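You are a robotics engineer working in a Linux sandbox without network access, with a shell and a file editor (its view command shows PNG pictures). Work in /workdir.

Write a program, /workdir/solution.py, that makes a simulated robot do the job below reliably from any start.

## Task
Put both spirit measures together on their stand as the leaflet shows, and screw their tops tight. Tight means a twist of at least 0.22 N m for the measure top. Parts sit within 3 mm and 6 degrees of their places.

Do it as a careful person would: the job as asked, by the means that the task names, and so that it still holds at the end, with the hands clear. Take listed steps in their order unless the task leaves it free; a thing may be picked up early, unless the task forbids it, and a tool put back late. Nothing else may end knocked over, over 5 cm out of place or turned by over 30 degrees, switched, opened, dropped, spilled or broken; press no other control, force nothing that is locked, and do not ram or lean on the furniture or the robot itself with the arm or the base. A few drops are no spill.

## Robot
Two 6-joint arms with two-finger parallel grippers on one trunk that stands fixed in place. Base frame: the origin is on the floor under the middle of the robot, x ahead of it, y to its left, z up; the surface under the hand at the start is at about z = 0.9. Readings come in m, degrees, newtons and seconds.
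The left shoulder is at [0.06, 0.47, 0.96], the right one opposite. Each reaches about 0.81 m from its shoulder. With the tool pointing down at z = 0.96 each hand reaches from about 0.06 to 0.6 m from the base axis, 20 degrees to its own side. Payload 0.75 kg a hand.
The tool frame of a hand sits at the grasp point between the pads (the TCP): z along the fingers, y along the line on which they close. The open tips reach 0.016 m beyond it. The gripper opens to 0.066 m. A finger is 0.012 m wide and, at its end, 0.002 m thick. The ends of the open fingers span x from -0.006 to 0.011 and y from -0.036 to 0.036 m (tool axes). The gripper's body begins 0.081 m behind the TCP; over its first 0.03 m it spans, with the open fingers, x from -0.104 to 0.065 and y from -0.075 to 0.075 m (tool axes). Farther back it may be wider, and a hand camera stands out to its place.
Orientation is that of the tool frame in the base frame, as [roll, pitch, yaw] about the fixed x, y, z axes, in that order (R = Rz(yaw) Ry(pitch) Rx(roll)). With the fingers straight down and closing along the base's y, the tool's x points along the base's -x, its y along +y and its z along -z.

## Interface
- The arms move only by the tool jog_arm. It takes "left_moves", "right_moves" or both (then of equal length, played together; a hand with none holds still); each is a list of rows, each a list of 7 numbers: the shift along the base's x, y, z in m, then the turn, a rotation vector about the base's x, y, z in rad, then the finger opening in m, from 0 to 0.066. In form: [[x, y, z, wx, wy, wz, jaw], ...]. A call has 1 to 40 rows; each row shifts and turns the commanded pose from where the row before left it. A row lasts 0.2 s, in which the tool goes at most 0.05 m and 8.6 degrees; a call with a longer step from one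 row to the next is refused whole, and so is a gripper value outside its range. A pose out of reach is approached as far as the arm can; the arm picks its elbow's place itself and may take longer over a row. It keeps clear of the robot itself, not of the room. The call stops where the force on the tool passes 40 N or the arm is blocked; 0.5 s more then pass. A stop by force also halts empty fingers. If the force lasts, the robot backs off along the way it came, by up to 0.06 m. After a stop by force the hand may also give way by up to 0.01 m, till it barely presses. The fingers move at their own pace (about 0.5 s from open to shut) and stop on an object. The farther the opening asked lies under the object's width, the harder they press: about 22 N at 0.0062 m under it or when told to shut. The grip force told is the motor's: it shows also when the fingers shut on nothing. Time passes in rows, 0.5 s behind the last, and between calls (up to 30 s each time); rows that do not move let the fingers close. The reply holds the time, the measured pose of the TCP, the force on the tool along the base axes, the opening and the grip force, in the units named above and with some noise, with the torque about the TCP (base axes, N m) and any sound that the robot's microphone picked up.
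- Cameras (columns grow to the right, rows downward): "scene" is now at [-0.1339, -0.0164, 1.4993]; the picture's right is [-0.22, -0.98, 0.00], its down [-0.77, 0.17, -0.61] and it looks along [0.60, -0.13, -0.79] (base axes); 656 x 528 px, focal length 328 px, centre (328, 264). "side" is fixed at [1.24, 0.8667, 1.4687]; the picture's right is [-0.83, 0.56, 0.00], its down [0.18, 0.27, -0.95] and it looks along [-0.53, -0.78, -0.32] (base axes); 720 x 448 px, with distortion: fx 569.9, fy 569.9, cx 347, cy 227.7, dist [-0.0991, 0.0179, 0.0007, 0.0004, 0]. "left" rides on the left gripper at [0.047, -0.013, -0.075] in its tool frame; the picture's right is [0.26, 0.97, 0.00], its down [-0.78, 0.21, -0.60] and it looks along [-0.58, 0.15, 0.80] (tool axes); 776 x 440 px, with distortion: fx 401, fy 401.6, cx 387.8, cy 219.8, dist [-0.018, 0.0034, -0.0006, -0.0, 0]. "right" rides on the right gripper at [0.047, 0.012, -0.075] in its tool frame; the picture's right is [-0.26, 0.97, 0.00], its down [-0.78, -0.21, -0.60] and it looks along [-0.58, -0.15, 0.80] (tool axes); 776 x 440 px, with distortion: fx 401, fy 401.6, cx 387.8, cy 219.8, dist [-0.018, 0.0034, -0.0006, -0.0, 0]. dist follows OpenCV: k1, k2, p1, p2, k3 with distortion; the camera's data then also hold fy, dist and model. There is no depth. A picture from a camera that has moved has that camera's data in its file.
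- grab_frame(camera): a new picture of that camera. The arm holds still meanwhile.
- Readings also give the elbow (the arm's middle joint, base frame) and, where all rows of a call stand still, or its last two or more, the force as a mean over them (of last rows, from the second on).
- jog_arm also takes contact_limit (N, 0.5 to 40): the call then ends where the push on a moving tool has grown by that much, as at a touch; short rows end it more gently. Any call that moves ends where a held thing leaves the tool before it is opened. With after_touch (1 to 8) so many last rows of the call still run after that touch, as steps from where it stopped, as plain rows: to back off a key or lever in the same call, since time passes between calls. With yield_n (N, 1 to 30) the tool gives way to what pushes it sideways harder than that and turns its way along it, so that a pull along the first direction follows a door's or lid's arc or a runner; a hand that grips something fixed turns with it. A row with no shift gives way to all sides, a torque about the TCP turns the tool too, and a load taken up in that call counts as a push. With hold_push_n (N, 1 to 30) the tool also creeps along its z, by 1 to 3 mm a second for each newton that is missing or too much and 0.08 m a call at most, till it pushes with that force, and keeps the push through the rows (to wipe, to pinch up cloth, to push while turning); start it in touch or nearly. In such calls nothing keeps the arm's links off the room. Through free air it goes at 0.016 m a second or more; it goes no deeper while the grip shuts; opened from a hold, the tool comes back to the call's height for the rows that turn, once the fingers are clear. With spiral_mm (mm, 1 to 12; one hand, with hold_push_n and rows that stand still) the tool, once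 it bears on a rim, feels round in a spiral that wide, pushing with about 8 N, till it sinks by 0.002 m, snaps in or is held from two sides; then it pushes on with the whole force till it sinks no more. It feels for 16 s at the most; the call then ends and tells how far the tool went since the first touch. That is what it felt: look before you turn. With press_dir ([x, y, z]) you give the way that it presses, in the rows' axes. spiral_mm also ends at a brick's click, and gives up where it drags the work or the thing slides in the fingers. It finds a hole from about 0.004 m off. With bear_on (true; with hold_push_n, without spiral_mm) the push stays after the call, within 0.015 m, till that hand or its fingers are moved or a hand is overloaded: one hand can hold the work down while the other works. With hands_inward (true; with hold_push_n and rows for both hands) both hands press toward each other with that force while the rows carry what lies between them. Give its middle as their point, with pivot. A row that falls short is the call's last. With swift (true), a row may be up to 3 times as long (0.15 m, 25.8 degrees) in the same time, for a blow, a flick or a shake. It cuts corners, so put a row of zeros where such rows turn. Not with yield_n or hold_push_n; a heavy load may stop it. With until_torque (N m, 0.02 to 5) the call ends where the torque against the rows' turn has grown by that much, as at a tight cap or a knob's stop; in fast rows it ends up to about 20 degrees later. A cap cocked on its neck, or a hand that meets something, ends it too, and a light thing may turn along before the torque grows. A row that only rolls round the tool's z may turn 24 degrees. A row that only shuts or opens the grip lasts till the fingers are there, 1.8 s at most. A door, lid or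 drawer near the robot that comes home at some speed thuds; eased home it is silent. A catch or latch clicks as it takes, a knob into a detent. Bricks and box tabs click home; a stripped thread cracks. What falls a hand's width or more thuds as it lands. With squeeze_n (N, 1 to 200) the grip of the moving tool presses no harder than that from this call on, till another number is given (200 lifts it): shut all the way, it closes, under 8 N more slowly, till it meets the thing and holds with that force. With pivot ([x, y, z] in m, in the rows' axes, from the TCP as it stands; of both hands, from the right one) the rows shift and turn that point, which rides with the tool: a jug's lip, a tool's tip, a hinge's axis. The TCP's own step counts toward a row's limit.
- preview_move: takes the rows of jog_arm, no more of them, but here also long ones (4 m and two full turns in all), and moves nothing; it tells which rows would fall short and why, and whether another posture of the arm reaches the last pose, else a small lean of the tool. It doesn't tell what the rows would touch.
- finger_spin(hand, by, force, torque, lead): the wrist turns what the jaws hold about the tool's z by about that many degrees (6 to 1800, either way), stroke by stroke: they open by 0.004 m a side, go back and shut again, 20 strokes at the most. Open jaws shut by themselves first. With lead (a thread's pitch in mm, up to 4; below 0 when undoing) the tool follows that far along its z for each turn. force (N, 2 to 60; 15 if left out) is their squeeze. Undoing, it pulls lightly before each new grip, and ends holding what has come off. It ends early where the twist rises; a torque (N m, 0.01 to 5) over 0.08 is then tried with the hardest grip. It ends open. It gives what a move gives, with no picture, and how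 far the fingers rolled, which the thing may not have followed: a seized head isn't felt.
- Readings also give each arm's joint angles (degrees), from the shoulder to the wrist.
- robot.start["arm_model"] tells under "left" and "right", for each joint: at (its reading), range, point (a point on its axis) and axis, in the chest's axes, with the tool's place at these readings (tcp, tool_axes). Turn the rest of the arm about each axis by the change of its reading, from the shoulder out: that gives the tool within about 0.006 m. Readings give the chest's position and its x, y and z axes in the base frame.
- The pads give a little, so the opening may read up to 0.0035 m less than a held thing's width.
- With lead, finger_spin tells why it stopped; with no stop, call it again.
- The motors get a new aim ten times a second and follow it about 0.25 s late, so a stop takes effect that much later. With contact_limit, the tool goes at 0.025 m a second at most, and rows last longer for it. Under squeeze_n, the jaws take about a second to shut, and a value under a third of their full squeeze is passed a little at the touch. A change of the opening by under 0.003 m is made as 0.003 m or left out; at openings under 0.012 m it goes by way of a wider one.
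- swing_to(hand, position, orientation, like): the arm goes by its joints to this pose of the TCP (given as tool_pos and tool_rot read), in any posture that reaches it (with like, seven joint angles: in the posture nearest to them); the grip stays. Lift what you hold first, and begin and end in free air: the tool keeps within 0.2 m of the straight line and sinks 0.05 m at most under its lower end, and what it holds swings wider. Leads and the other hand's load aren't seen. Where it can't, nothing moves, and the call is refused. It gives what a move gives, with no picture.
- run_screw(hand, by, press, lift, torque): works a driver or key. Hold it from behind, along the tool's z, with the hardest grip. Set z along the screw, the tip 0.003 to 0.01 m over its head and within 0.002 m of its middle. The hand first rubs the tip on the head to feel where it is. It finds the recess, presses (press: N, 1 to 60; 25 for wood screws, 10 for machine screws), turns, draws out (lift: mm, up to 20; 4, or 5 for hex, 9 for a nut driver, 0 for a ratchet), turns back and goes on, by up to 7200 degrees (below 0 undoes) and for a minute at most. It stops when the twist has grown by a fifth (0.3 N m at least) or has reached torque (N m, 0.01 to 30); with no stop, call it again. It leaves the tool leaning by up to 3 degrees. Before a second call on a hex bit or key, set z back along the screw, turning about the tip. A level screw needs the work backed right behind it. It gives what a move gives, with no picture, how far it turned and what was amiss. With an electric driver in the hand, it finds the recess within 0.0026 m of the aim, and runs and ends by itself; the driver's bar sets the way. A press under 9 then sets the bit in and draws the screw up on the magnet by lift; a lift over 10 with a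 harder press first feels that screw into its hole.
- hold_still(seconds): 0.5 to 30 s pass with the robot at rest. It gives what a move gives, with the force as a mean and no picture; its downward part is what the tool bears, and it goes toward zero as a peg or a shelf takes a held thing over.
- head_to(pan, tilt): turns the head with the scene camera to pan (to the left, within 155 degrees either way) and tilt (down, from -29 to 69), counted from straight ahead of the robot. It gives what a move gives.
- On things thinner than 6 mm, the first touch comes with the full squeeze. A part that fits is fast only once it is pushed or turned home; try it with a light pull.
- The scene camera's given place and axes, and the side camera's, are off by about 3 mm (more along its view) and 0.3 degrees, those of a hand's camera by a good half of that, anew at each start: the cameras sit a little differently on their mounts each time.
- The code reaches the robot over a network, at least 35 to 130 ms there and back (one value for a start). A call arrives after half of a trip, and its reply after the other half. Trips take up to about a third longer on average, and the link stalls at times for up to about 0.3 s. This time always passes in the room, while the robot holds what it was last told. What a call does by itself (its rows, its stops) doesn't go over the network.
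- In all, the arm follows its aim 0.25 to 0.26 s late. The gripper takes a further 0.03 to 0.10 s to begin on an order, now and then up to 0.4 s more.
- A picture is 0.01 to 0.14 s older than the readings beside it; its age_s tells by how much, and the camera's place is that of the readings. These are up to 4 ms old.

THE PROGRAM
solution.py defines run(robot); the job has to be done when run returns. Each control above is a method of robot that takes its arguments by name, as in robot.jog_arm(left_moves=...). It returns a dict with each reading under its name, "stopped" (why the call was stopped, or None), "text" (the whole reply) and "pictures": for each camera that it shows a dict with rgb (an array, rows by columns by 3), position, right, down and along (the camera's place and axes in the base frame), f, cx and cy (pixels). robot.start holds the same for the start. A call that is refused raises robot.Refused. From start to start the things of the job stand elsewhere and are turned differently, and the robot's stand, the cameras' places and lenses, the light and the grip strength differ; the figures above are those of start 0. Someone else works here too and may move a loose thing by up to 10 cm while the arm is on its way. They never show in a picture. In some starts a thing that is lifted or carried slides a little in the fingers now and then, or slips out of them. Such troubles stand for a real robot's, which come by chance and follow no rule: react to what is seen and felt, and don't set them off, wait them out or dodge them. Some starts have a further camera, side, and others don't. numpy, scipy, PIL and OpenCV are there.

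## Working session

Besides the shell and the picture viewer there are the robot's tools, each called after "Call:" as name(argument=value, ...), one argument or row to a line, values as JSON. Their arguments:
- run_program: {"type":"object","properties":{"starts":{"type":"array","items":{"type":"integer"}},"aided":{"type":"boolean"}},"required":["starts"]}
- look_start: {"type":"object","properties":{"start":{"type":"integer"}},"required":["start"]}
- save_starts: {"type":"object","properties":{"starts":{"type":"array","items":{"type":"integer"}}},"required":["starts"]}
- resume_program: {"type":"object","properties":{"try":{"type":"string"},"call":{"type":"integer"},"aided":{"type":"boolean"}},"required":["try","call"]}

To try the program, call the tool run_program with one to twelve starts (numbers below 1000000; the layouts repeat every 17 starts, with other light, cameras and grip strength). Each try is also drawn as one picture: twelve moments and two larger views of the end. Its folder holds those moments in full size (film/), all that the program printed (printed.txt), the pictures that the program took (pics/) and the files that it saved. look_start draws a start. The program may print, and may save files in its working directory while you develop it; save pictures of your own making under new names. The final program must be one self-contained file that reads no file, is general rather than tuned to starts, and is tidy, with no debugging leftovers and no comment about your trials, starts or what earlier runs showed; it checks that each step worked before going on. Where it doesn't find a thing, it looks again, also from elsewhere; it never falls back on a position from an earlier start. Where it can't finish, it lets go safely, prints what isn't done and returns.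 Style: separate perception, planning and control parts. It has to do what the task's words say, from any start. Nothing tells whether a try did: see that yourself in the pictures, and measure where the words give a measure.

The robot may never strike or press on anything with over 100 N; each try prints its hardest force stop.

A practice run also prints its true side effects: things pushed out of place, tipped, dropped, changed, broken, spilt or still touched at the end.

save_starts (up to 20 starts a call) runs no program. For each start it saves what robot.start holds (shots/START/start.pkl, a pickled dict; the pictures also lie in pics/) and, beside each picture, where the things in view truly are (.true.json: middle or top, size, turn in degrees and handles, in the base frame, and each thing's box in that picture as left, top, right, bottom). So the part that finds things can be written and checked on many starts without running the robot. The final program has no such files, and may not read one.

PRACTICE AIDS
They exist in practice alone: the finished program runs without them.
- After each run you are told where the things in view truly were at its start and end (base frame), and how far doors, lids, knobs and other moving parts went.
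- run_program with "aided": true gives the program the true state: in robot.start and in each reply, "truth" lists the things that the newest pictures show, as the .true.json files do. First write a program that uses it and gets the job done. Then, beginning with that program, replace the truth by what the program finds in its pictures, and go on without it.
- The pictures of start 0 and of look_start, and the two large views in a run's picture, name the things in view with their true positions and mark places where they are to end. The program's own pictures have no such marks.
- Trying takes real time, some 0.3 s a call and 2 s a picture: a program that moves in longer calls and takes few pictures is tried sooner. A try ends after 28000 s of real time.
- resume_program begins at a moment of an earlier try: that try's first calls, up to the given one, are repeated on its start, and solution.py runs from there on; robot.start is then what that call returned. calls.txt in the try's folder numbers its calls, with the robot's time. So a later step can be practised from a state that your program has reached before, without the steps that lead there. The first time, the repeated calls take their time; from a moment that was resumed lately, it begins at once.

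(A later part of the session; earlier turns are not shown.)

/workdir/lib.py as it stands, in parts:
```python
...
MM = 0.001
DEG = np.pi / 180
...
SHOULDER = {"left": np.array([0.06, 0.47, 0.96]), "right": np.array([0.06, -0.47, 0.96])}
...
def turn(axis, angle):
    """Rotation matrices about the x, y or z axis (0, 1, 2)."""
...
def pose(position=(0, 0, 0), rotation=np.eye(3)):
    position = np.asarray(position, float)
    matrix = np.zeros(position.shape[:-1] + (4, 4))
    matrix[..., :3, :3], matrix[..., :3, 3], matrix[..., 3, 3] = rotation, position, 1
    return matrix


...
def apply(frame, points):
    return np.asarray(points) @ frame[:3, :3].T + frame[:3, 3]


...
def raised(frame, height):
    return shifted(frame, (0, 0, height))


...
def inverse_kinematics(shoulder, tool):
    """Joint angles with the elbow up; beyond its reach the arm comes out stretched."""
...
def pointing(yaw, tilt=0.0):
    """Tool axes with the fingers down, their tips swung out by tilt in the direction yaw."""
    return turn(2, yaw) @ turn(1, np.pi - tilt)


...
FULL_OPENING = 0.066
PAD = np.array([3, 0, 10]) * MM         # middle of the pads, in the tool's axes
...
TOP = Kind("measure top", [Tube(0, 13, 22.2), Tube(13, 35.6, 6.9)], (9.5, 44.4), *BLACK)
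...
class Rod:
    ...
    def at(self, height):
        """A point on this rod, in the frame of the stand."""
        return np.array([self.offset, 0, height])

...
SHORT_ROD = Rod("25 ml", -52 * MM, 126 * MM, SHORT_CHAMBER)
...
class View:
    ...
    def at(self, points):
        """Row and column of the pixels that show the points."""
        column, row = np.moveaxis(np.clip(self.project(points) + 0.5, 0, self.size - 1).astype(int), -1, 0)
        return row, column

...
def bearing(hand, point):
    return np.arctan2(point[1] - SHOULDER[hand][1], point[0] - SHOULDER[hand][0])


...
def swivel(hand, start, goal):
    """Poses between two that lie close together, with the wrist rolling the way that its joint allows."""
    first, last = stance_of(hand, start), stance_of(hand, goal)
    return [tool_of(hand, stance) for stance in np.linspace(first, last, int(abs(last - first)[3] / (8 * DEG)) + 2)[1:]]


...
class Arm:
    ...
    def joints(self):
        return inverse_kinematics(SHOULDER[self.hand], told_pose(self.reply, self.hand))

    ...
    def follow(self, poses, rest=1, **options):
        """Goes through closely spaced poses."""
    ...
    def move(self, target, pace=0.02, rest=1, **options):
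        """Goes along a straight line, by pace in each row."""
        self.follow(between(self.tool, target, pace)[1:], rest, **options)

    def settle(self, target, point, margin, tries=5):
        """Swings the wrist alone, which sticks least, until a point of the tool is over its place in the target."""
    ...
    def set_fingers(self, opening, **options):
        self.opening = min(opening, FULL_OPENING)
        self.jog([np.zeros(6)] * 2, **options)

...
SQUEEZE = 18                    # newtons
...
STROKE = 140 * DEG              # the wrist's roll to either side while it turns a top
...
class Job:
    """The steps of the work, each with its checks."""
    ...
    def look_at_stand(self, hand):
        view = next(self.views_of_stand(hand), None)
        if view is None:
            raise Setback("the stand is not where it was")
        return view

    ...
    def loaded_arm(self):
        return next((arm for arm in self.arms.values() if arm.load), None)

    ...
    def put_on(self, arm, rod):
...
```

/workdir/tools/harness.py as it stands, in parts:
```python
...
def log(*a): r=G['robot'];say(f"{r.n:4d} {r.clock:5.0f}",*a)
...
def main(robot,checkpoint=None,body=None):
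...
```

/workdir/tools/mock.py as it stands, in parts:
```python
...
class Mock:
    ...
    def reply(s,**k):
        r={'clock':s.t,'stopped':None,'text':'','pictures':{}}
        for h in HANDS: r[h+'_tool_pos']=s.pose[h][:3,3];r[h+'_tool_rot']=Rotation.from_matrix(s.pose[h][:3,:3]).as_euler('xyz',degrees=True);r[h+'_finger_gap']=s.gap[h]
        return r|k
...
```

```bash
cd /workdir; cat tools/harness.py; echo ------; cat tools/mock.py; echo -----; cat solution.py; cat /tmp/sp.py; cat tools/calls.py
```

```text
"""Dev only: logging, overlays and checkpoints round the real program."""
import pickle,os,time,functools,traceback
import numpy as np,cv2,lib
from lib import *
from rec import Rec,say
np.set_printoptions(precision=1,suppress=True,linewidth=200)
def consts():
    C={('K',k.name):k for k in PARTS+[STAND]}|{('R',r.name):r for r in RODS}
    for k in PARTS:
        for i,r in enumerate(rests_of(k)): C['rest',k.name,i]=r
    return C
def save(obj,robot,name):
    ids={id(v):k for k,v in consts().items()};ids[id(robot)]=('robot',)
    class P(pickle.Pickler):
        def persistent_id(s,o): return ids.get(id(o))
    with open(name+'.ck','wb') as f: P(f).dump(obj)
def restore(path,robot):
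    C=consts()
    class U(pickle.Unpickler):
        def persistent_load(s,k): return robot if k==('robot',) else C[k]
    return U(open(path,'rb')).load()
def overlay(view,items,name=None,crop=None,zoom=1):
    im=cv2.resize(np.ascontiguousarray(view.picture.rgb[...,::-1]),None,fx=zoom,fy=zoom,interpolation=cv2.INTER_CUBIC)
    for shape,frame,col in items:
        p,n,s=view.outline(shape,frame,4.0)
        for u in view.project(apply(frame,p)): cv2.circle(im,tuple(int(v) for v in (u+.5)*zoom),0 if zoom<2 else 1,col,-1)
    if crop: im=im[crop[1]*zoom:crop[3]*zoom,crop[0]*zoom:crop[2]*zoom]
    if name: cv2.imwrite(name,im,[cv2.IMWRITE_JPEG_QUALITY,92])
    return im
G={};U=np.r_[[MM]*3,[DEG]*3]
def hook(cls,name,before=None,after=None):
    f=getattr(cls,name)
    @functools.wraps(f)
    def g(*a,**k):
        c=before(*a,**k) if before else None
        try: r=f(*a,**k)
        except (Setback,Stuck) as e:
            if not hasattr(e,'told'): e.told=1;log('!!',type(e).__name__,name,str(e)[:160])
            raise
        if after: after(r,c,*a,**k)
        return r
    setattr(cls,name,g)
def log(*a): r=G['robot'];say(f"{r.n:4d} {r.clock:5.0f}",*a)
def shot(v,items,tag): overlay(v,items,f"o{G['robot'].n:04d}_{tag}.jpg")
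def truth(kind,p,rad=.05):
    return [(t['centre'],t['yaw'],t['tilt']) for t in G['robot'].last.get('truth',[]) if t['name']==kind.name and length(np.array(t['centre'][:2])-p[:2])<rad]
def instrument():
    GREEN=(0,255,0);loc=lib.locate
    def locate(*a,**k): f=loc(*a,**k);G.setdefault('fits',[]).append(f);G['fits']=G['fits'][-4:];return f
    lib.locate=locate
    def ck(j,tag):
        if not j.loaded_arm(): save(j,G['robot'],f"c{G['robot'].n:04d}")
        log('==',tag)
    hook(Job,'mount',lambda j,k,r:k in j.bench.stacks[r] or ck(j,f'{k.name} {r.name}'))
    hook(Job,'bring_stand',lambda j:j.planner.within_reach(j.main,j.bench.stand.place,.003) or ck(j,'bring'))
    hook(Job,'survey',after=lambda r,c,j:log('survey',len(j.bench.loose),j.bench.stand.place*(1000,1000,1/DEG),f'cpu {time.process_time():.0f}'))
    hook(Bench,'discover',lambda b,*a:len(b.loose),lambda r,c,b,v,*a:log('  discover',len(v),[t.kind.name for t in b.loose[c:]] if len(b.loose)-c<4 else len(b.loose)-c,'doubt',[(t.kind.name,t.place[:2]*1000) for t in r[:3]]))
    hook(Job,'search',lambda j,k,*a:log('?? search',k.name),lambda r,c,j,k,*a:log('   found after',len(r),[(t.place*(1000,1000,1/DEG),t.rest[2,2:].round(3).tolist()) for t in j.bench.of_kind(k)]))
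    hook(Job,'pick_up',lambda j,p:log('pick',p.thing.kind.name,p.hand,p.thing.place[:2]*1000,stance_of(p.hand,p.frame@p.grasp)[3:]/DEG),lambda r,c,j,p:None)
    hook(Job,'set_down',after=lambda r,c,j,*a,**k:log('  down',j.bench.loose[-1].place[:2]*1000))
    hook(Job,'drag',lambda j,r,h,w,s:log('drag',h,r.name,s*1000) or j.bench.stand.place.copy(),lambda r,c,j,*a:log('  dragged',(j.bench.stand.place-c)*(1000,1000,1/DEG)))
    hook(Bench,'review',after=lambda r,c,b,v,p:r and (log('!! review: moved near',p[:2]*1000),shot(v,[(t.kind.shape,b.seen_from(v,t.frame),GREEN) for t in b.loose],'review')))
    hook(Arm,'accept',lambda a,r,*x:r['stopped'] and not x[0] and log('!! stop',r['stopped'][:100]) if x else 0)
    hook(Job,'put_on',lambda j,a,r:save(j,G['robot'],f"c{G['robot'].n:04d}p") if a.load[0] in (TOP,RING,CORK) else None)
    for n in ('advance','finish','look_at_load','shift_stand'): hook(Job,n)
    hook(Job,'draw_back',lambda j:log('  draw back'))
    def off(j,a):
        p=apply(inverse(j.bench.stand.frame),a.part[:3,3]);p[0]-=np.sign(p[0])*.052;return p/MM
    hook(Job,'pass_rim',lambda j,a,rim:off(j,a),lambda r,c,j,a,rim:log('  rim',f'{rim/MM:.0f}',c-(0,0,rim/MM),'->',off(j,a)-(0,0,rim/MM)))
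    hook(Job,'let_go',lambda j,a,r:log('  let go',off(j,a) if length(off(j,a)[:2])<20 else f'z {j.height_of(a)/MM:.1f}',f'gap {a.gap/MM:.1f}') if a.load else 0)
    def told(r,c,a,*x,**k):
        t=[l for l in a.reply['text'].split('\n') if not l.startswith(('left_','right_','chest','head','clock','right joints','left joints','stopped'))]
        log('  ~',f"{a.reply['clock']-c[0]:.0f}s dz {(a.tool[2,3]-c[1])/MM:.1f}",str(a.reply['stopped'])[:110],t)
    for n in ('press','spin'): hook(Arm,n,lambda a,*x,**k:(a.reply['clock'],a.tool[2,3]),told)
    def conf(r,c,b,v,t):
        L=lookalikes(t.kind);F=G['fits'][-1-len(L):];f=F[0];m=f.support/t.kind.contrast;log('  see',f'{m:.2f}',*[f'({o.support/k.contrast:.2f})' for o,k in zip(F[1:],L)],((b.rig.camera(v)@f.frame)[:3,3]-c[:3,3])/MM,'' if r else truth(t.kind,t.place,.15));shot(v,[(t.kind.shape,f.frame,GREEN)],'see')
    hook(Bench,'confirm',lambda b,v,t:t.frame,conf)
    def held(r,c,b,v,k,h):
        if r is None: log('  held NONE');shot(v,[],'held');return
        log('  held',*[f'{f.support:.2f}' for f in G['fits'][-2:]],difference(np.eye(4),inverse(h)@r)/U,f'gap {v.opening/MM:.1f}');shot(v,[(k.gripped,inverse(b.rig.camera_on_hand(v.hand))@r,GREEN)],'held')
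    hook(Bench,'sight_held',after=held)
    def st(r,c,b,v,s,sp): log('  stand',f'{s/MM:.0f}mm sup {r.support:.2f} share {r.share:.2f} off {b.rods_moved(v,r)/MM:.1f}',f'yaw {wrap(heading(b.rig.camera(v)@r.frame)-b.stand.place[2])/DEG:.1f}');shot(v,[(b.assembly(),r.frame,(0,0,255))],'stand')
    hook(Bench,'fit_stand',after=st)
    def mo(r,c,b,v,k,rod,*a,**kw):
        log('  seat',f'{r[0]:.2f}',difference(np.eye(4),r[1])/U,truth(k,apply(b.stand.frame,rod.at(0)),.03));shot(b.behind_stand(v),[(k.shape,b.seen_from(v,b.stand.frame@pose(rod.at(rod.seats[k])))@r[1],GREEN)],'seat')
    hook(Bench,'sight_mounted',after=mo)
def main(robot,checkpoint=None,body=None):
    robot=G['robot']=Rec(robot);instrument()
    if checkpoint:
        job=restore('/workdir/runs/'+checkpoint+'.ck',robot);robot.n=int(os.path.basename(checkpoint)[1:5])
        Job.__init__=lambda j,r:j.__dict__.update(job.__dict__);Job.survey=lambda j:None
    if body: Job.work=body
    try: lib.run(robot)
    except Exception: say(traceback.format_exc());print('CRASH')
    log('end',f'cpu {time.process_time():.0f}')
------
"""mock.py CK [seed p]: runs the whole Job on an ideal robot with faked perception (with failures of chance p), to catch crashes."""
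import sys,os,pickle; sys.path[:0]=['/workdir','/workdir/tools']
os.environ['OMP_NUM_THREADS']=os.environ['OPENBLAS_NUM_THREADS']='1'
import harness,lib; from lib import *
ck=sys.argv[1];seed=int(sys.argv[2]) if len(sys.argv)>2 else 0;p=float(sys.argv[3]) if len(sys.argv)>3 else 0
rng=np.random.default_rng(seed);bad=lambda k=1:rng.random()<p*k
start=pickle.load(open('/workdir/runs/'+ck.split('/')[0]+'/rec.pkl','rb'))[2]
W={'width':.013,'turned':0};lost=[]
class Mock:
    class Refused(Exception): pass
    def __init__(s): s.start=start;s.t=0;s.pose=None
    def reply(s,**k):
        r={'clock':s.t,'stopped':None,'text':'','pictures':{}}
        for h in HANDS: r[h+'_tool_pos']=s.pose[h][:3,3];r[h+'_tool_rot']=Rotation.from_matrix(s.pose[h][:3,:3]).as_euler('xyz',degrees=True);r[h+'_finger_gap']=s.gap[h]
        return r|k
    def jog_arm(s,**k):
        for h in HANDS:
            rows=k.get(h+'_moves',[]);assert len(rows)<=40
            for r in rows:
                r=np.array(r);assert length(r[:3])<=.05 and length(r[3:6])<=8.6*DEG and 0<=r[6]<=.066,r
                s.pose[h]=nudged(s.pose[h],r[:6]);s.t+=.2
                s.gap[h]=r[6] or (W['width'] if s.gap[h] and not bad(.02) else 0)
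        s.t+=.6
        return s.reply(stopped='mock stop' if bad(.1) else None)
    def grab_frame(s,camera): return s.reply(pictures={camera:start['pictures'][camera]})
    def head_to(s,**k): return s.reply()
    def hold_still(s,**k): return s.reply()
    def finger_spin(s,hand,by,**k):
        assert 6<=by<=1800;by=min(by,1120-W['turned']);W['turned']+=by;s.pose[hand]=s.pose[hand]@pose(rotation=turn(2,by*DEG));s.gap[hand]=.052;s.t+=15
        return s.reply(stopped='rose to the torque' if W['turned']>=1119 else None)|{'fingers rolled':by}
m=Mock()
def init(j):
    if m.pose is None: m.pose={h:a.command.copy() for h,a in j.arms.items()};m.gap={h:.066 for h in HANDS}
    for a in j.arms.values(): a.reply=m.reply();a.slack*=0
Arm.PLAY=Arm.PLAY*0
def pk(j,pick):
    W['width']=pick.thing.kind.width*pick.thing.kind.squash-.001;W['thing']=pick.thing
    if pick.thing.kind is TOP: W['turned']=0
harness.hook(Job,'pick_up',pk);harness.hook(Job,'drag',lambda *a:W.update(width=.012));harness.hook(Job,'work',init)
fit=Fit(pose((0,0,.1)),np.zeros((6,7)),1,1);harness.G['fits']=[fit]*4;harness.overlay=lambda *a,**k:0;harness.save=lambda *a:0
def confirm(b,v,t):
    if bad(): b.loose.remove(t);return False
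    return True
def discover(b,views,low,high,needed=.8):
    t=W.get('thing')
    if t and b.missing(t.kind) and not t.rod and not bad(4): b.loose.append(t)
    elif t and b.missing(t.kind) and t.rod: b.loose.append(Thing(t.kind,np.r_[b.bare[rng.integers(len(b.bare))],0],UPRIGHT))
    return [Thing(t.kind,t.place+(.02,0,0),UPRIGHT)] if t and b.missing(t.kind) else []
Bench.confirm=confirm;Bench.discover=discover;Bench.review=lambda *a:bad();Bench.sight_held=lambda b,v,k,h:nudged(h,rng.normal(size=6)*[.001,.0002,.001,.005,.02,.01])
Bench.stand_in_place=lambda *a:not bad();Bench.track_stand=lambda *a:not bad();Bench.find_stand=lambda *a:True
Bench.sight_mounted=lambda b,v,k,r:(np.float64(.3 if bad(2) else 1),pose((0,0,.01 if bad(3) else 0)))
Bench.covers=lambda b,v,pts:length(pts-pts[:1])<.1 if len(pts) else np.zeros(0,bool)
d=f'/tmp/mock{seed}';os.makedirs(d,exist_ok=True);os.chdir(d);open('log.txt','w')
harness.Rec.note=lambda *a:0
harness.main(m,ck);print(ck,seed,m.t.__round__(),'s',sum('!!' in l for l in open('log.txt')),'setbacks')
-----
import os; os.environ['OMP_NUM_THREADS']=os.environ['OPENBLAS_NUM_THREADS']='1'
import sys; sys.path[:0]=['/workdir','/workdir/tools']
import harness,lib
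lib.cv2.setNumThreads(1)
def run(robot): harness.main(robot)
import sys; sys.path[:0]=['/workdir','/workdir/tools']
from rec import load
from lib import *
np.set_printoptions(precision=1,suppress=True,linewidth=220)
for s in sys.argv[1:]:
    R=load('runs/'+s); print('---',s)
    for i,(n,k,r) in enumerate(R):
        if n=='finger_spin':
            h=k['hand'];p=R[i-1][2]
            a,b=told_pose(p,h),told_pose(r,h)
            ja,jb=[inverse_kinematics(SHOULDER[h],t)/DEG for t in (a,b)]
            print(i,h[0],f"{r['clock']-p['clock']:3.0f}s by{k['by']:.0f} roll {ja[5]:.0f}>{jb[5]:.0f} rolled {r['fingers rolled']:.0f} n{r['strokes']} z{a[2,3]*1000:.0f} str{stretch_of(h,a)*1000:.0f}",(b-a)[:3,3]*1000,f"g{r[h+'_finger_gap']*1000:.0f}",'F0',np.array(p[h+'_wrist_force']).round(0),str(r['stopped'] or '')[:28])
import sys; sys.path[:0]=['/workdir','/workdir/tools']
from rec import load
import numpy as np
np.set_printoptions(precision=1,suppress=True,linewidth=220)
R=load('runs/'+sys.argv[1])
for i in range(int(sys.argv[2]),min(int(sys.argv[3])+1,len(R))):
    n,k,r=R[i]
    if isinstance(r,str): print(i,n,'REFUSED',r[:200]);continue
    h='left' if 'left_moves' in k or k.get('hand')=='left' or k.get('camera')=='left' else 'right'
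    if n=='grab_frame':
        print(i,n,k,[(t['centre'],t['yaw'],t['tilt']) for t in r.get('truth',[]) if len(sys.argv)>4 and sys.argv[4] in t['name']]);continue
    m=np.array(k.get(h+'_moves',[[0]*7]))
    print(i,f"{r['clock']:.0f}",n[:4],h[0],len(m),m[:,:3].sum(0)*1000,f'j{m[-1,6]*1000:.0f}','|',np.array(r[h+'_tool_pos'])*1000,f"g{r[h+'_finger_gap']*1000:.1f}",'F',np.array(r[h+'_wrist_force']),str(r['stopped'] or '')[:130])
```

```bash
cd /workdir; python /tmp/sp.py 030_start135 030_start143 030_start136; ls runs/030_start135/*.ck | tail -8; cat tools/rec.py; cat runs/030_start135/calls.txt | sed -n 430,446p | cut -c1-160
```

```text
--- 030_start135
448 r  11s by277 roll -137>140 rolled 277 n2 z1029 str553 [-2.  -0.1  0.3] g66 F0 [4. 5. 1.] 
452 r  12s by276 roll -136>141 rolled 276 n2 z1045 str551 [-3.7  6.1  6.1] g22 F0 [6. 7. 2.] 
455 r  10s by276 roll -136>141 rolled 276 n2 z1037 str553 [-7.4  6.8  0.3] g64 F0 [8. 9. 4.] 
458 r  10s by276 roll -136>140 rolled 276 n2 z1035 str552 [-5.3  8.2  3.1] g65 F0 [ 7. 10.  4.] 
461 r  57s by276 roll -136>17 rolled 82 n3 z1034 str553 [-18.2   1.4  -6.1] g0 F0 [8. 9. 4.] the grip shut on nothing
467 r   5s by277 roll -137>-137 rolled 0 n0 z1034 str551 [-1.2  2.4  0.6] g0 F0 [ 5. -1. -1.] the jaws are shut, and hold 
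473 r   5s by275 roll -135>-136 rolled 0 n0 z1035 str552 [-16.1  14.   -3.7] g0 F0 [  1. -18.   3.] the jaws are shut, and hold 
479 r   5s by276 roll -136>-136 rolled 0 n0 z1031 str553 [ 0.1  0.1 -0.4] g0 F0 [-4. -6. -2.] the jaws are shut, and hold 
482 r   5s by276 roll -136>-136 rolled 0 n0 z1030 str552 [-1.7  1.8  0.1] g0 F0 [4. 2. 1.] the jaws are shut, and hold 
485 r   5s by276 roll -136>-136 rolled 0 n0 z1035 str553 [ 0.2 -0.1  0.7] g0 F0 [1. 0. 1.] the jaws are shut, and hold 
511 r  38s by276 roll -136>-59 rolled 12 n2 z1034 str586 [ -0.3  -0.9 -18.5] g66 F0 [ 7. 13.  6.] the twist at the wrist rose 
--- 030_start143
560 r  10s by279 roll -139>140 rolled 279 n2 z1032 str556 [ 0.1 -1.3  0.1] g66 F0 [7. 8. 2.] 
565 r  11s by278 roll -138>140 rolled 278 n2 z1048 str554 [-0.1  0.5  1.5] g22 F0 [ 1.  1. -2.] 
569 r  10s by279 roll -139>140 rolled 279 n2 z1042 str555 [-2.7  0.   1.5] g64 F0 [8. 9. 4.] 
574 r  21s by278 roll -138>88 rolled 226 n2 z1041 str554 [-3.1  1.1  6.1] g13 F0 [ 0.  0. -2.] the grip shut on nothing
577 r  40s by279 roll -139>61 rolled 147 n3 z1035 str556 [-11.3   6.9  -6.3] g66 F0 [ 8. 11.  3.] it turns too hard, or the st
583 r   4s by279 roll -139>-139 rolled 0 n0 z1041 str555 [ 1.2  0.  -0.7] g0 F0 [ 3. -2.  2.] the jaws are shut, and hold 
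589 r   4s by279 roll -139>-140 rolled 0 n0 z1043 str558 [-21.4  12.4 -12.9] g0 F0 [ -3. -30.  17.] the jaws are shut, and hold 
594 r   4s by279 roll -139>-138 rolled 0 n0 z1034 str557 [ 9.7 -8.7  0.8] g0 F0 [-4.  6. -5.] the jaws are shut, and hold 
600 r   4s by279 roll -139>-140 rolled 0 n0 z1040 str556 [-18.3  15.3 -10. ] g0 F0 [ -1. -23.   6.] the jaws are shut, and hold 
606 r   4s by279 roll -139>-139 rolled 0 n0 z1040 str558 [2.5 0.1 1.4] g0 F0 [-4. -5. -1.] the jaws are shut, and hold 
633 r  22s by278 roll -138>-89 rolled 23 n2 z1031 str602 [-1.   0.  -6.6] g64 F0 [ 3.  3. -1.] the twist at the wrist rose 
--- 030_start136
418 r  10s by283 roll -143>140 rolled 283 n2 z1029 str560 [-1.7  0.7  4.1] g65 F0 [6. 7. 1.] 
423 r  12s by283 roll -143>140 rolled 283 n2 z1046 str560 [-3.7  1.6  1.3] g22 F0 [5. 8. 4.] 
426 r  10s by282 roll -142>140 rolled 282 n2 z1039 str562 [-1.9  0.8  1.2] g66 F0 [ 8. 11.  4.] 
430 r  22s by283 roll -143>80 rolled 229 n2 z1037 str560 [-3.6  1.1  6.4] g12 F0 [7. 9. 3.] the grip shut on nothing
433 r  40s by283 roll -143>6 rolled 80 n2 z1034 str562 [-4.8 -6.6  4.6] g65 F0 [ 8. 10.  3.] the force on the tool change
436 r  14s by283 roll -143>-127 rolled 7 n2 z1030 str561 [-3.4  4.7  1.6] g66 F0 [ 8. 10.  4.] the twist at the wrist rose 
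459 r  11s by283 roll -143>140 rolled 283 n2 z1061 str495 [ 0.7 -0.4 -0.8] g66 F0 [-6. -7. -3.] 
462 r  10s by283 roll -143>140 rolled 283 n2 z1056 str495 [-0.4  0.8 -0.9] g66 F0 [5. 7. 3.] 
466 r  10s by283 roll -143>139 rolled 283 n2 z1060 str494 [ 0.7 -0.8  0.2] g64 F0 [6. 8. 3.] 
470 r  20s by283 roll -143>79 rolled 233 n3 z1062 str495 [ 2.9 -3.9 -0.1] g65 F0 [5. 6. 3.] the twist at the wrist rose 
477 r  18s by163 roll -23>-21 rolled 0 n2 z1060 str494 [ 1.6 -0.2 -2.6] g66 F0 [6. 6. 4.] the twist at the wrist rose 
runs/030_start135/c0265.ck
runs/030_start135/c0275p.ck
runs/030_start135/c0288.ck
runs/030_start135/c0326.ck
runs/030_start135/c0365.ck
runs/030_start135/c0402.ck
runs/030_start135/c0423.ck
runs/030_start135/c0433p.ck
import pickle,time
class Rec:
    """Records every call and reply to rec.pkl."""
    def __init__(s,robot):
        s._r=robot;s.start=robot.start;s.Refused=robot.Refused;s._f=open('rec.pkl','wb');s.n=0;s.last=robot.start;s.clock=0;s.note('start',{},robot.start)
    def note(s,*a): pickle.dump(a,s._f);s._f.flush()
    def __getattr__(s,name):
        def call(**kw):
            s.n+=1
            try: r=getattr(s._r,name)(**kw)
            except s.Refused as e: s.note(name,kw,str(e));raise
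            s.note(name,kw,r);s.last=r;s.clock=r.get('clock',s.clock);return r
        return call
def load(d):
    out=[]
    with open(d+'/rec.pkl','rb') as f:
        while True:
            try: out.append(pickle.load(f))
            except (EOFError,pickle.UnpicklingError): return out
def say(*a):
    with open('log.txt','a') as f: print(*a,file=f)
430 843.9 s jog_arm
431 845.9 s jog_arm
432 847.3 s jog_arm
433 847.4 s grab_frame
434 853.9 s jog_arm
435 854.0 s grab_frame
436 856.0 s jog_arm
437 857.4 s jog_arm
438 858.4 s jog_arm
439 859.4 s jog_arm
440 860.4 s jog_arm
441 861.4 s jog_arm
442 862.4 s jog_arm
443 864.0 s jog_arm
444 865.2 s jog_arm
445 869.8 s jog_arm
446 871.4 s jog_arm
```

```bash
cd /workdir; sed -n 1,140p src/a_geometry.py
```

```text
"""Assembles two spirit measures on their stand, in the order of the leaflet.

The file has five parts: geometry, models, perception, planning and control.
Lengths are in metres and angles in radians; shapes are written down in millimetres.
"""
import copy
import itertools
from contextlib import contextmanager, suppress
from dataclasses import dataclass
from functools import lru_cache

import cv2
import numpy as np
from scipy.linalg import block_diag
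from scipy.spatial import ConvexHull, cKDTree
from scipy.spatial.transform import Rotation

# ======================================================================================
# Geometry
# ======================================================================================

MM = 0.001
DEG = np.pi / 180
TABLE = 0.9
HANDS = ("left", "right")
SHOULDER = {"left": np.array([0.06, 0.47, 0.96]), "right": np.array([0.06, -0.47, 0.96])}
UPPER_ARM, FOREARM, WRIST_TO_TCP = 0.30594, 0.3, 0.2


def turn(axis, angle):
    """Rotation matrices about the x, y or z axis (0, 1, 2)."""
    i, j = (axis + 1) % 3, (axis + 2) % 3
    matrix = np.zeros(np.shape(angle) + (3, 3))
    matrix[..., axis, axis] = 1
    matrix[..., i, i] = matrix[..., j, j] = np.cos(angle)
    matrix[..., j, i] = np.sin(angle)
    matrix[..., i, j] = -matrix[..., j, i]
    return matrix


def pose(position=(0, 0, 0), rotation=np.eye(3)):
    position = np.asarray(position, float)
    matrix = np.zeros(position.shape[:-1] + (4, 4))
    matrix[..., :3, :3], matrix[..., :3, 3], matrix[..., 3, 3] = rotation, position, 1
    return matrix


def inverse(frame):
    return np.linalg.inv(frame)


def apply(frame, points):
    return np.asarray(points) @ frame[:3, :3].T + frame[:3, 3]


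def shifted(frame, shift):
    return pose(frame[:3, 3] + shift, frame[:3, :3])


def raised(frame, height):
    return shifted(frame, (0, 0, height))


def nudged(frame, step):
    """The frame shifted by step[:3] and turned about its own origin by step[3:]."""
    rotation = Rotation.from_rotvec(step[..., 3:]).as_matrix()
    return pose(frame[..., :3, 3] + step[..., :3], rotation @ frame[..., :3, :3])


def difference(start, end):
    """The step that nudges one frame into another."""
    rotation = end[..., :3, :3] @ np.swapaxes(start[..., :3, :3], -1, -2)
    return np.concatenate([end[..., :3, 3] - start[..., :3, 3],
                           Rotation.from_matrix(rotation).as_rotvec()], -1)


def wrap(angle, period=2 * np.pi):
    return (angle + period / 2) % period - period / 2


def heading(frame):
    return np.arctan2(frame[1, 0], frame[0, 0])


def length(vectors):
    return np.linalg.norm(vectors, axis=-1)


def forward_kinematics(shoulder, joints):
    q = np.moveaxis(joints, -1, 0)
    upper = turn(2, q[0]) @ turn(1, q[1])
    lower = upper @ turn(1, q[2])
    tool = lower @ turn(2, q[3]) @ turn(1, q[4]) @ turn(2, q[5])
    return pose(shoulder + UPPER_ARM * upper[..., 2] + FOREARM * lower[..., 2]
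                + WRIST_TO_TCP * tool[..., 2], tool)


def inverse_kinematics(shoulder, tool):
    """Joint angles with the elbow up; beyond its reach the arm comes out stretched."""
    x, y, z = np.moveaxis(tool[..., :3, 3] - WRIST_TO_TCP * tool[..., :3, 2] - shoulder, -1, 0)
    cosine = (x * x + y * y + z * z - UPPER_ARM ** 2 - FOREARM ** 2) / (2 * UPPER_ARM * FOREARM)
    elbow, waist = np.arccos(np.clip(cosine, -1, 1)), np.arctan2(y, x)
    lift = np.arctan2(np.hypot(x, y), z) - np.arctan2(FOREARM * np.sin(elbow),
                                                      UPPER_ARM + FOREARM * np.cos(elbow))
    wrist = np.swapaxes(turn(2, waist) @ turn(1, lift + elbow), -1, -2) @ tool[..., :3, :3]
    return np.stack([waist, lift, elbow, np.arctan2(wrist[..., 1, 2], wrist[..., 0, 2]),
                     np.arccos(np.clip(wrist[..., 2, 2], -1, 1)),
                     np.arctan2(wrist[..., 2, 1], -wrist[..., 2, 0])], -1)


def pointing(yaw, tilt=0.0):
    """Tool axes with the fingers down, their tips swung out by tilt in the direction yaw."""
    return turn(2, yaw) @ turn(1, np.pi - tilt)


class Tube:
    """An upright cylinder or cone, with or without a bore."""

    def __init__(self, low, high, radius, top_radius=None, bore=0.0, clear=False):
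        self.base = np.array([0, 0, low * MM])
        self.height, self.bore, self.clear = (high - low) * MM, bore * MM, clear
        self.radius, self.top_radius = radius * MM, (top_radius or radius) * MM

    def moved(self, shift):
        other = copy.copy(self)
        other.base = self.base + shift
        return other

    def radius_at(self, z):
        return self.radius + (self.top_radius - self.radius) * z / self.height

    def _around(self, radius, z, angle):
        radius, z, angle = np.broadcast_arrays(radius, z, angle)
        return self.base + np.stack([radius * np.cos(angle), radius * np.sin(angle), z], -1)

    def edges(self, eye, step):
        """Points on the rims and on the two flanks seen from the eye, with their directions."""
        points, tangents = [], []
        for radius, z in ((self.radius, 0), (self.top_radius, self.height), (self.bore, self.height)):
            angle = np.linspace(0, 2 * np.pi, int(np.ceil(2 * np.pi * radius / step)), endpoint=False)
```

```bash
cd /workdir; cat > solution.py <<'EOF'
import os; os.environ['OMP_NUM_THREADS']=os.environ['OPENBLAS_NUM_THREADS']='1'
import sys; sys.path[:0]=['/workdir','/workdir/tools']
import harness,lib
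from lib import *
from harness import log
lib.cv2.setNumThreads(1)
def st(job,arm,rod,tag):
    seat=apply(job.bench.stand.frame,rod.at(rod.seats[TOP]))
    r=arm.reply
    log(tag,(arm.tool[:3,3]-seat)/MM,f'q6 {arm.joints[5]/DEG:.1f} lead6 {(inverse_kinematics(SHOULDER[arm.hand],arm.command)-arm.joints)[5]/DEG:.1f} gap {arm.gap/MM:.1f} grip {r[arm.hand+"_grasp_force"]}',r[arm.hand+'_wrist_force'],r[arm.hand+'_torque'],str(r['stopped'])[:150])
def reach(arm,target):
    for lift in (6,1,0.5,0):
        goal=raised(target,lift*MM)
        arm.move(goal,0.01 if lift==6 else 0.003,2)
        arm.settle(goal,PAD*(0,0,1),2*MM if lift==6 else 0.8*MM,3)
        if lift<6 and -1.5*MM<arm.tool[2,3]-target[2,3]<2.5*MM: break
def twist(arm,angle,pace,**o):
    n=int(abs(angle)/pace)+1;tool=arm.tool
    with suppress(Setback): arm.follow([tool@pose(rotation=turn(2,a)) for a in np.linspace(0,angle,n+1)[1:]],2,**o)
def screw_on(job,arm,rod,from_afar=False):
    st(job,arm,rod,'start')
    for k in range(5):
        seat=apply(job.bench.stand.frame,rod.at(rod.seats[TOP]+max(3-k,0)*0.8*MM))
        tool=pose(seat+(0,0,11*MM),pointing(bearing(arm.hand,seat)+STROKE))
        arm.follow(swivel(arm.hand,arm.tool,raised(arm.tool,0)*0+pose((*tool[:2,3],arm.tool[2,3]),tool[:3,:3])),2)
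        st(job,arm,rod,'back')
        if k==0: reach(arm,tool)
        else: arm.settle(tool,PAD*(0,0,1),0.8*MM,3)
        st(job,arm,rod,'reach')
        arm.set_fingers(0.0,squeeze_n=SQUEEZE);st(job,arm,rod,'grip')
        if k<3:
            twist(arm,2*STROKE,8*DEG,until_torque=0.1);st(job,arm,rod,'twist')
        else:
            for i in range(18):
                twist(arm,15*DEG,3*DEG,until_torque=0.3);st(job,arm,rod,' step')
                if abs(arm.reply[arm.hand+'_torque'][2])>0.42 or arm.reply['stopped']: break
        arm.set_fingers(FULL_OPENING);st(job,arm,rod,'open')
    arm.move(raised(arm.tool,0.04),0.012)
    job.look_at_stand(arm.hand)
Job.screw_on=screw_on
def body(job):
    job.put_on(job.loaded_arm(),SHORT_ROD)
def run(robot): harness.main(robot,'030_start135/c0433p',body)
EOF
grep -n "==\|rim" runs/030_start135/log.txt | tail -5
```

```text
176: 398   795   rim 79 [-0.   0.2  4.3] -> [ 0.2  0.1 -6.5]
180: 402   800 == tall chamber 50 ml
187: 419   828   rim 79 [ 0.5 -0.3  6.6] -> [ 0.4  0.1 -6.6]
192: 423   833 == measure top 25 ml
199: 443   864   rim 126 [ 0.6 -1.  -0.6] -> [-1.   0.4 -5.5]
```

Call:
resume_program(
  try="030_start135",
  call=433,
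  aided=true,
)

```text
start 135: the program ran to its end; ended at 1013 s after 60 calls; force stops 0; side effects: none; picture: runs/031_start135/film.png
truly, at the start (base frame, m): measure stand middle [0.378, -0.004, 0.976], turned -95.0 degrees; push bar middle [0.39, 0.159, 0.906], turned -150.0 degrees; spring middle [0.301, -0.091, 0.909], turned -141.0 degrees; valve body middle [0.468, -0.177, 0.913], turned -174.0 degrees; seal ring middle [0.408, -0.371, 0.915], turned -81.0 degrees; plunger middle [0.354, 0.221, 0.91], turned -151.0 degrees; short chamber middle [0.349, 0.358, 0.921], turned -116.0 degrees; cork collar middle [0.386, -0.571, 0.91], turned -113.0 degrees; push bar middle [0.377, -0.253, 0.906], turned 145.0 degrees; spring middle [0.3, 0.044, 0.909], turned -107.0 degrees; valve body middle [0.304, -0.462, 0.913], turned -67.0 degrees; seal ring middle [0.419, -0.446, 0.915], turned -81.0 degrees; plunger middle [0.34, 0.281, 0.91], turned -170.0 degrees; tall chamber middle [0.359, -0.182, 0.934], turned 87.0 degrees; cork collar middle [0.283, -0.227, 0.91], turned -107.0 degrees; measure top middle [0.289, -0.547, 0.918], turned -135.0 degrees
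truly, at the end (base frame, m): measure stand middle [0.363, -0.153, 0.976], turned -89.0 degrees; push bar middle [0.362, -0.101, 0.928], turned -91.0 degrees; spring middle [0.363, -0.204, 0.943], turned -155.0 degrees; valve body middle [0.362, -0.101, 0.966], turned -37.0 degrees; seal ring middle [0.362, -0.101, 0.969], turned 0.0 degrees; plunger middle [0.363, -0.101, 0.989], turned -55.0 degrees; short chamber middle [0.362, -0.1, 0.993], turned -21.0 degrees; cork collar middle [0.386, -0.571, 0.91], turned -113.0 degrees; push bar middle [0.363, -0.204, 0.928], turned -91.0 degrees; spring middle [0.363, -0.101, 0.943], turned -123.0 degrees; valve body middle [0.363, -0.204, 0.966], turned -29.0 degrees; seal ring middle [0.363, -0.204, 0.969], turned 43.0 degrees; plunger middle [0.363, -0.204, 0.989], turned 143.0 degrees; tall chamber middle [0.364, -0.204, 1.006], turned 85.0 degrees; cork collar middle [0.283, -0.227, 0.91], turned -107.0 degrees; measure top middle [0.289, -0.547, 0.918], turned -135.0 degrees
Not done: measure top on the 25 ml rod, measure top on the 50 ml rod, cork collar on the 25 ml rod, cork collar on the 50 ml rod
```

```bash
cd /workdir; cut -c1-230 runs/031_start135/log.txt
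```

```text
 435   854   held 0.45 0.44 [ 0.1 -0.   0.2 -0.  -0.1 -0. ] gap 42.2
 435   854   stand 2mm sup 0.54 share 0.26 off 2.3 yaw -0.7
 438   859   rim 126 [0.1 0.2 2.4] -> [-0.4 -0.5 -9.5]
 439   860 start [-0.8 -0.4 21.1] q6 4.2 lead6 -0.2 gap 65.9 grip 0.1 [6.4, 9.0, 3.1] [-0.14, 0.1, 0.0] None
 440   865 back [-0.3 -1.5 24. ] q6 -136.3 lead6 -0.3 gap 65.9 grip 0.0 [-6.5, -7.8, -5.9] [0.16, -0.08, -0.01] None
 442   867 reach [ 0.   0.4 13.9] q6 -136.3 lead6 0.6 gap 65.9 grip 0.0 [8.1, 8.7, 2.8] [-0.16, 0.14, 0.01] None
 443   869 grip [-0.4  0.5 14.3] q6 -136.3 lead6 0.6 gap 42.9 grip 16.4 [8.3, 10.3, 3.6] [-0.41, 0.14, 0.03] None
 444   878 twist [-5.7  0.1 15.6] q6 144.2 lead6 0.0 gap 42.6 grip 16.0 [-4.1, -2.6, -7.1] [0.02, -0.11, 0.06] None
 445   879 open [-4.2 -0.9 17.5] q6 144.6 lead6 -0.4 gap 65.6 grip 0.0 [-4.2, -3.9, -2.8] [0.16, -0.05, 0.05] None
 446   887 back [ 4.9 -0.3 15.6] q6 -136.9 lead6 0.1 gap 65.6 grip 0.1 [-5.6, -8.2, -4.1] [0.04, 0.04, 0.01] None
 448   889 reach [-0.7  0.3 11.1] q6 -136.2 lead6 0.1 gap 65.6 grip 0.0 [3.0, 2.8, 0.2] [0.07, 0.04, 0.01] None
 449   891 grip [-1.2  1.5 11.2] q6 -136.1 lead6 0.0 gap 42.9 grip 16.3 [3.6, 5.0, 0.0] [0.19, 0.04, 0.02] None
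 450   904 twist [-7.2  4.8 15.9] q6 143.7 lead6 0.5 gap 42.6 grip 16.2 [-4.5, 0.1, -12.0] [0.15, 0.04, 0.08] None
 451   906 open [-2.8 -0.6 16.3] q6 144.2 lead6 -0.0 gap 65.9 grip 0.2 [-4.1, -4.5, -4.0] [0.16, -0.08, 0.06] None
 452   914 back [ 2.8  0.8 13.5] q6 -136.4 lead6 -0.0 gap 65.9 grip 0.0 [-5.1, -5.8, -3.7] [-0.04, -0.07, -0.01] None
 453   915 reach [-0.4  0.  13.5] q6 -136.4 lead6 0.3 gap 65.9 grip 0.2 [-6.2, -8.0, -4.0] [0.12, -0.15, 0.02] None
 454   917 grip [-1.5  2.7 13.6] q6 -136.5 lead6 0.4 gap 42.9 grip 16.4 [-6.7, -4.6, -0.3] [0.1, -0.21, -0.08] None
 455   928 twist [-5.1  6.4 11.8] q6 143.5 lead6 0.4 gap 42.2 grip 15.6 [-6.9, -2.8, -0.9] [0.21, -0.43, 0.06] None
 456   929 open [-0.5  2.3 11.9] q6 144.0 lead6 -0.1 gap 65.9 grip 0.0 [-3.5, -3.8, -2.4] [0.15, -0.07, 0.03] None
 457   938 back [ 0.8 -6.9 22.9] q6 -136.7 lead6 0.2 gap 65.9 grip 0.1 [-4.6, -4.8, -3.0] [-0.01, 0.02, -0.03] None
 460   941 reach [-0.7 -0.   2.1] q6 -136.6 lead6 0.6 gap 65.9 grip 0.1 [-1.8, -1.6, 0.2] [-0.06, 0.06, 0.01] None
 461   943 grip [-3.1  2.7  1.9] q6 -136.5 lead6 0.5 gap 40.6 grip 15.2 [0.6, 3.2, 4.0] [-0.18, 0.23, 0.0] None
 462   945  step [-2.9  2.2  1.8] q6 -122.1 lead6 1.3 gap 40.3 grip 16.1 [-0.8, 1.1, 7.8] [0.13, -0.02, 0.05] None
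 463   947  step [-3.2  1.5  1.7] q6 -106.8 lead6 1.0 gap 40.3 grip 16.1 [1.9, 4.1, 11.9] [-0.17, 0.21, 0.04] None
 464   949  step [-3.4  1.1  1.6] q6 -91.9 lead6 1.1 gap 40.3 grip 15.3 [-1.0, 0.9, 7.0] [0.01, 0.01, 0.07] None
 465   951  step [-3.8  0.6  1.4] q6 -77.0 lead6 1.2 gap 40.3 grip 15.5 [-5.6, -3.9, 1.8] [0.13, -0.17, 0.11] None
 466   953  step [-3.8  0.4  1.2] q6 -62.2 lead6 1.4 gap 40.3 grip 15.1 [0.2, 0.6, 11.2] [-0.23, 0.36, 0.07] None
 467   955  step [-4.8 -0.1  1. ] q6 -47.1 lead6 1.3 gap 40.3 grip 16.0 [-6.2, -4.2, 5.0] [0.11, 0.18, 0.07] None
 468   957  step [-5.4 -0.1  0.9] q6 -31.7 lead6 0.9 gap 40.3 grip 16.5 [-5.7, -4.1, 6.4] [0.14, 0.19, 0.09] None
 469   959  step [-5.9  0.2  0.9] q6 -16.7 lead6 0.9 gap 40.3 grip 16.0 [-7.1, -7.2, 2.6] [0.17, 0.16, 0.1] None
 470   961  step [-6.3  0.6  0.6] q6 -1.3 lead6 0.5 gap 40.0 grip 15.1 [-5.2, -4.1, 4.2] [0.22, 0.31, 0.05] None
 471   963  step [-6.7  0.9  0.4] q6 13.9 lead6 0.3 gap 40.0 grip 15.8 [-5.3, -2.2, 3.9] [0.21, 0.29, 0.08] None
 472   965  step [-6.9  1.5  0.4] q6 28.7 lead6 0.5 gap 40.0 grip 16.0 [-5.0, -2.9, 1.8] [0.16, 0.24, 0.03] None
 473   967  step [-7.1  1.9  0.3] q6 44.0 lead6 0.2 gap 40.0 grip 16.1 [-9.5, -8.1, -0.1] [0.28, 0.0, 0.06] None
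 474   969  step [-7.3  2.5  0.3] q6 59.0 lead6 0.2 gap 40.0 grip 15.9 [-8.4, -6.1, -1.5] [0.28, 0.08, 0.05] None
 475   971  step [-7.3  2.8  0.1] q6 74.1 lead6 0.1 gap 40.0 grip 15.7 [-7.8, -4.9, -0.2] [-0.02, 0.08, 0.08] None
 476   973  step [-7.1  3.3  0.1] q6 89.0 lead6 0.2 gap 40.0 grip 15.7 [-6.8, -4.8, 0.6] [0.1, 0.09, 0.12] None
 477   975  step [-6.8  3.7  0. ] q6 103.6 lead6 0.6 gap 40.0 grip 15.9 [-6.9, -4.3, -0.3] [0.13, 0.09, 0.18] None
 478   978  step [-6.4  3.5 -0.2] q6 118.2 lead6 1.0 gap 40.0 grip 15.2 [-6.1, -3.5, 0.9] [0.04, -0.1, 0.24] None
 479   980  step [-5.9  3.7 -0.3] q6 132.8 lead6 1.4 gap 40.0 grip 15.5 [-5.3, -4.2, 0.8] [0.08, 0.03, 0.33] None
 480   981 open [-3.   1.2 -0.1] q6 134.2 lead6 0.0 gap 65.9 grip 0.1 [-1.9, -3.4, -0.5] [0.18, -0.02, 0.0] None
 481   989 back [ 1.  -4.3  2.8] q6 -136.8 lead6 0.4 gap 65.9 grip 0.1 [-3.6, -3.7, -1.3] [0.0, 0.03, 0.0] None
 484   992 reach [0.5 0.8 9.2] q6 -136.0 lead6 0.5 gap 65.9 grip 0.1 [-1.8, -2.3, -2.0] [0.13, -0.05, 0.02] None
 485   994 grip [-1.   2.7  9.3] q6 -135.8 lead6 0.3 gap 42.2 grip 16.1 [-4.0, -3.8, 0.3] [0.4, -0.1, -0.04] None
 486   997 !! stop stopped in row 5 (right hand): the torque grew by the amount asked; the commanded pose is now the me
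 486   997  step [-1.6  2.7  9. ] q6 -123.7 lead6 0.0 gap 42.2 grip 15.5 [2.3, 2.1, 3.7] [-0.05, 0.14, -0.21] stopped in row 5 (right hand): the torque grew by the amount asked; the commanded pose is now the measured one
 487   998 open [-1.3  2.6  8.9] q6 -124.4 lead6 0.7 gap 65.9 grip 0.1 [2.5, 2.8, 1.6] [-0.11, 0.21, -0.02] None
 490  1005   stand 2mm sup 0.49 share 0.95 off 5.7 yaw 1.7
 490  1005   stand 10mm sup 0.50 share 0.95 off 5.9 yaw 1.9
 492  1008   stand 2mm sup 0.56 share 0.94 off 5.5 yaw 1.6
 492  1008   stand 10mm sup 0.57 share 0.94 off 5.7 yaw 1.7
 493  1013 end cpu 4
```

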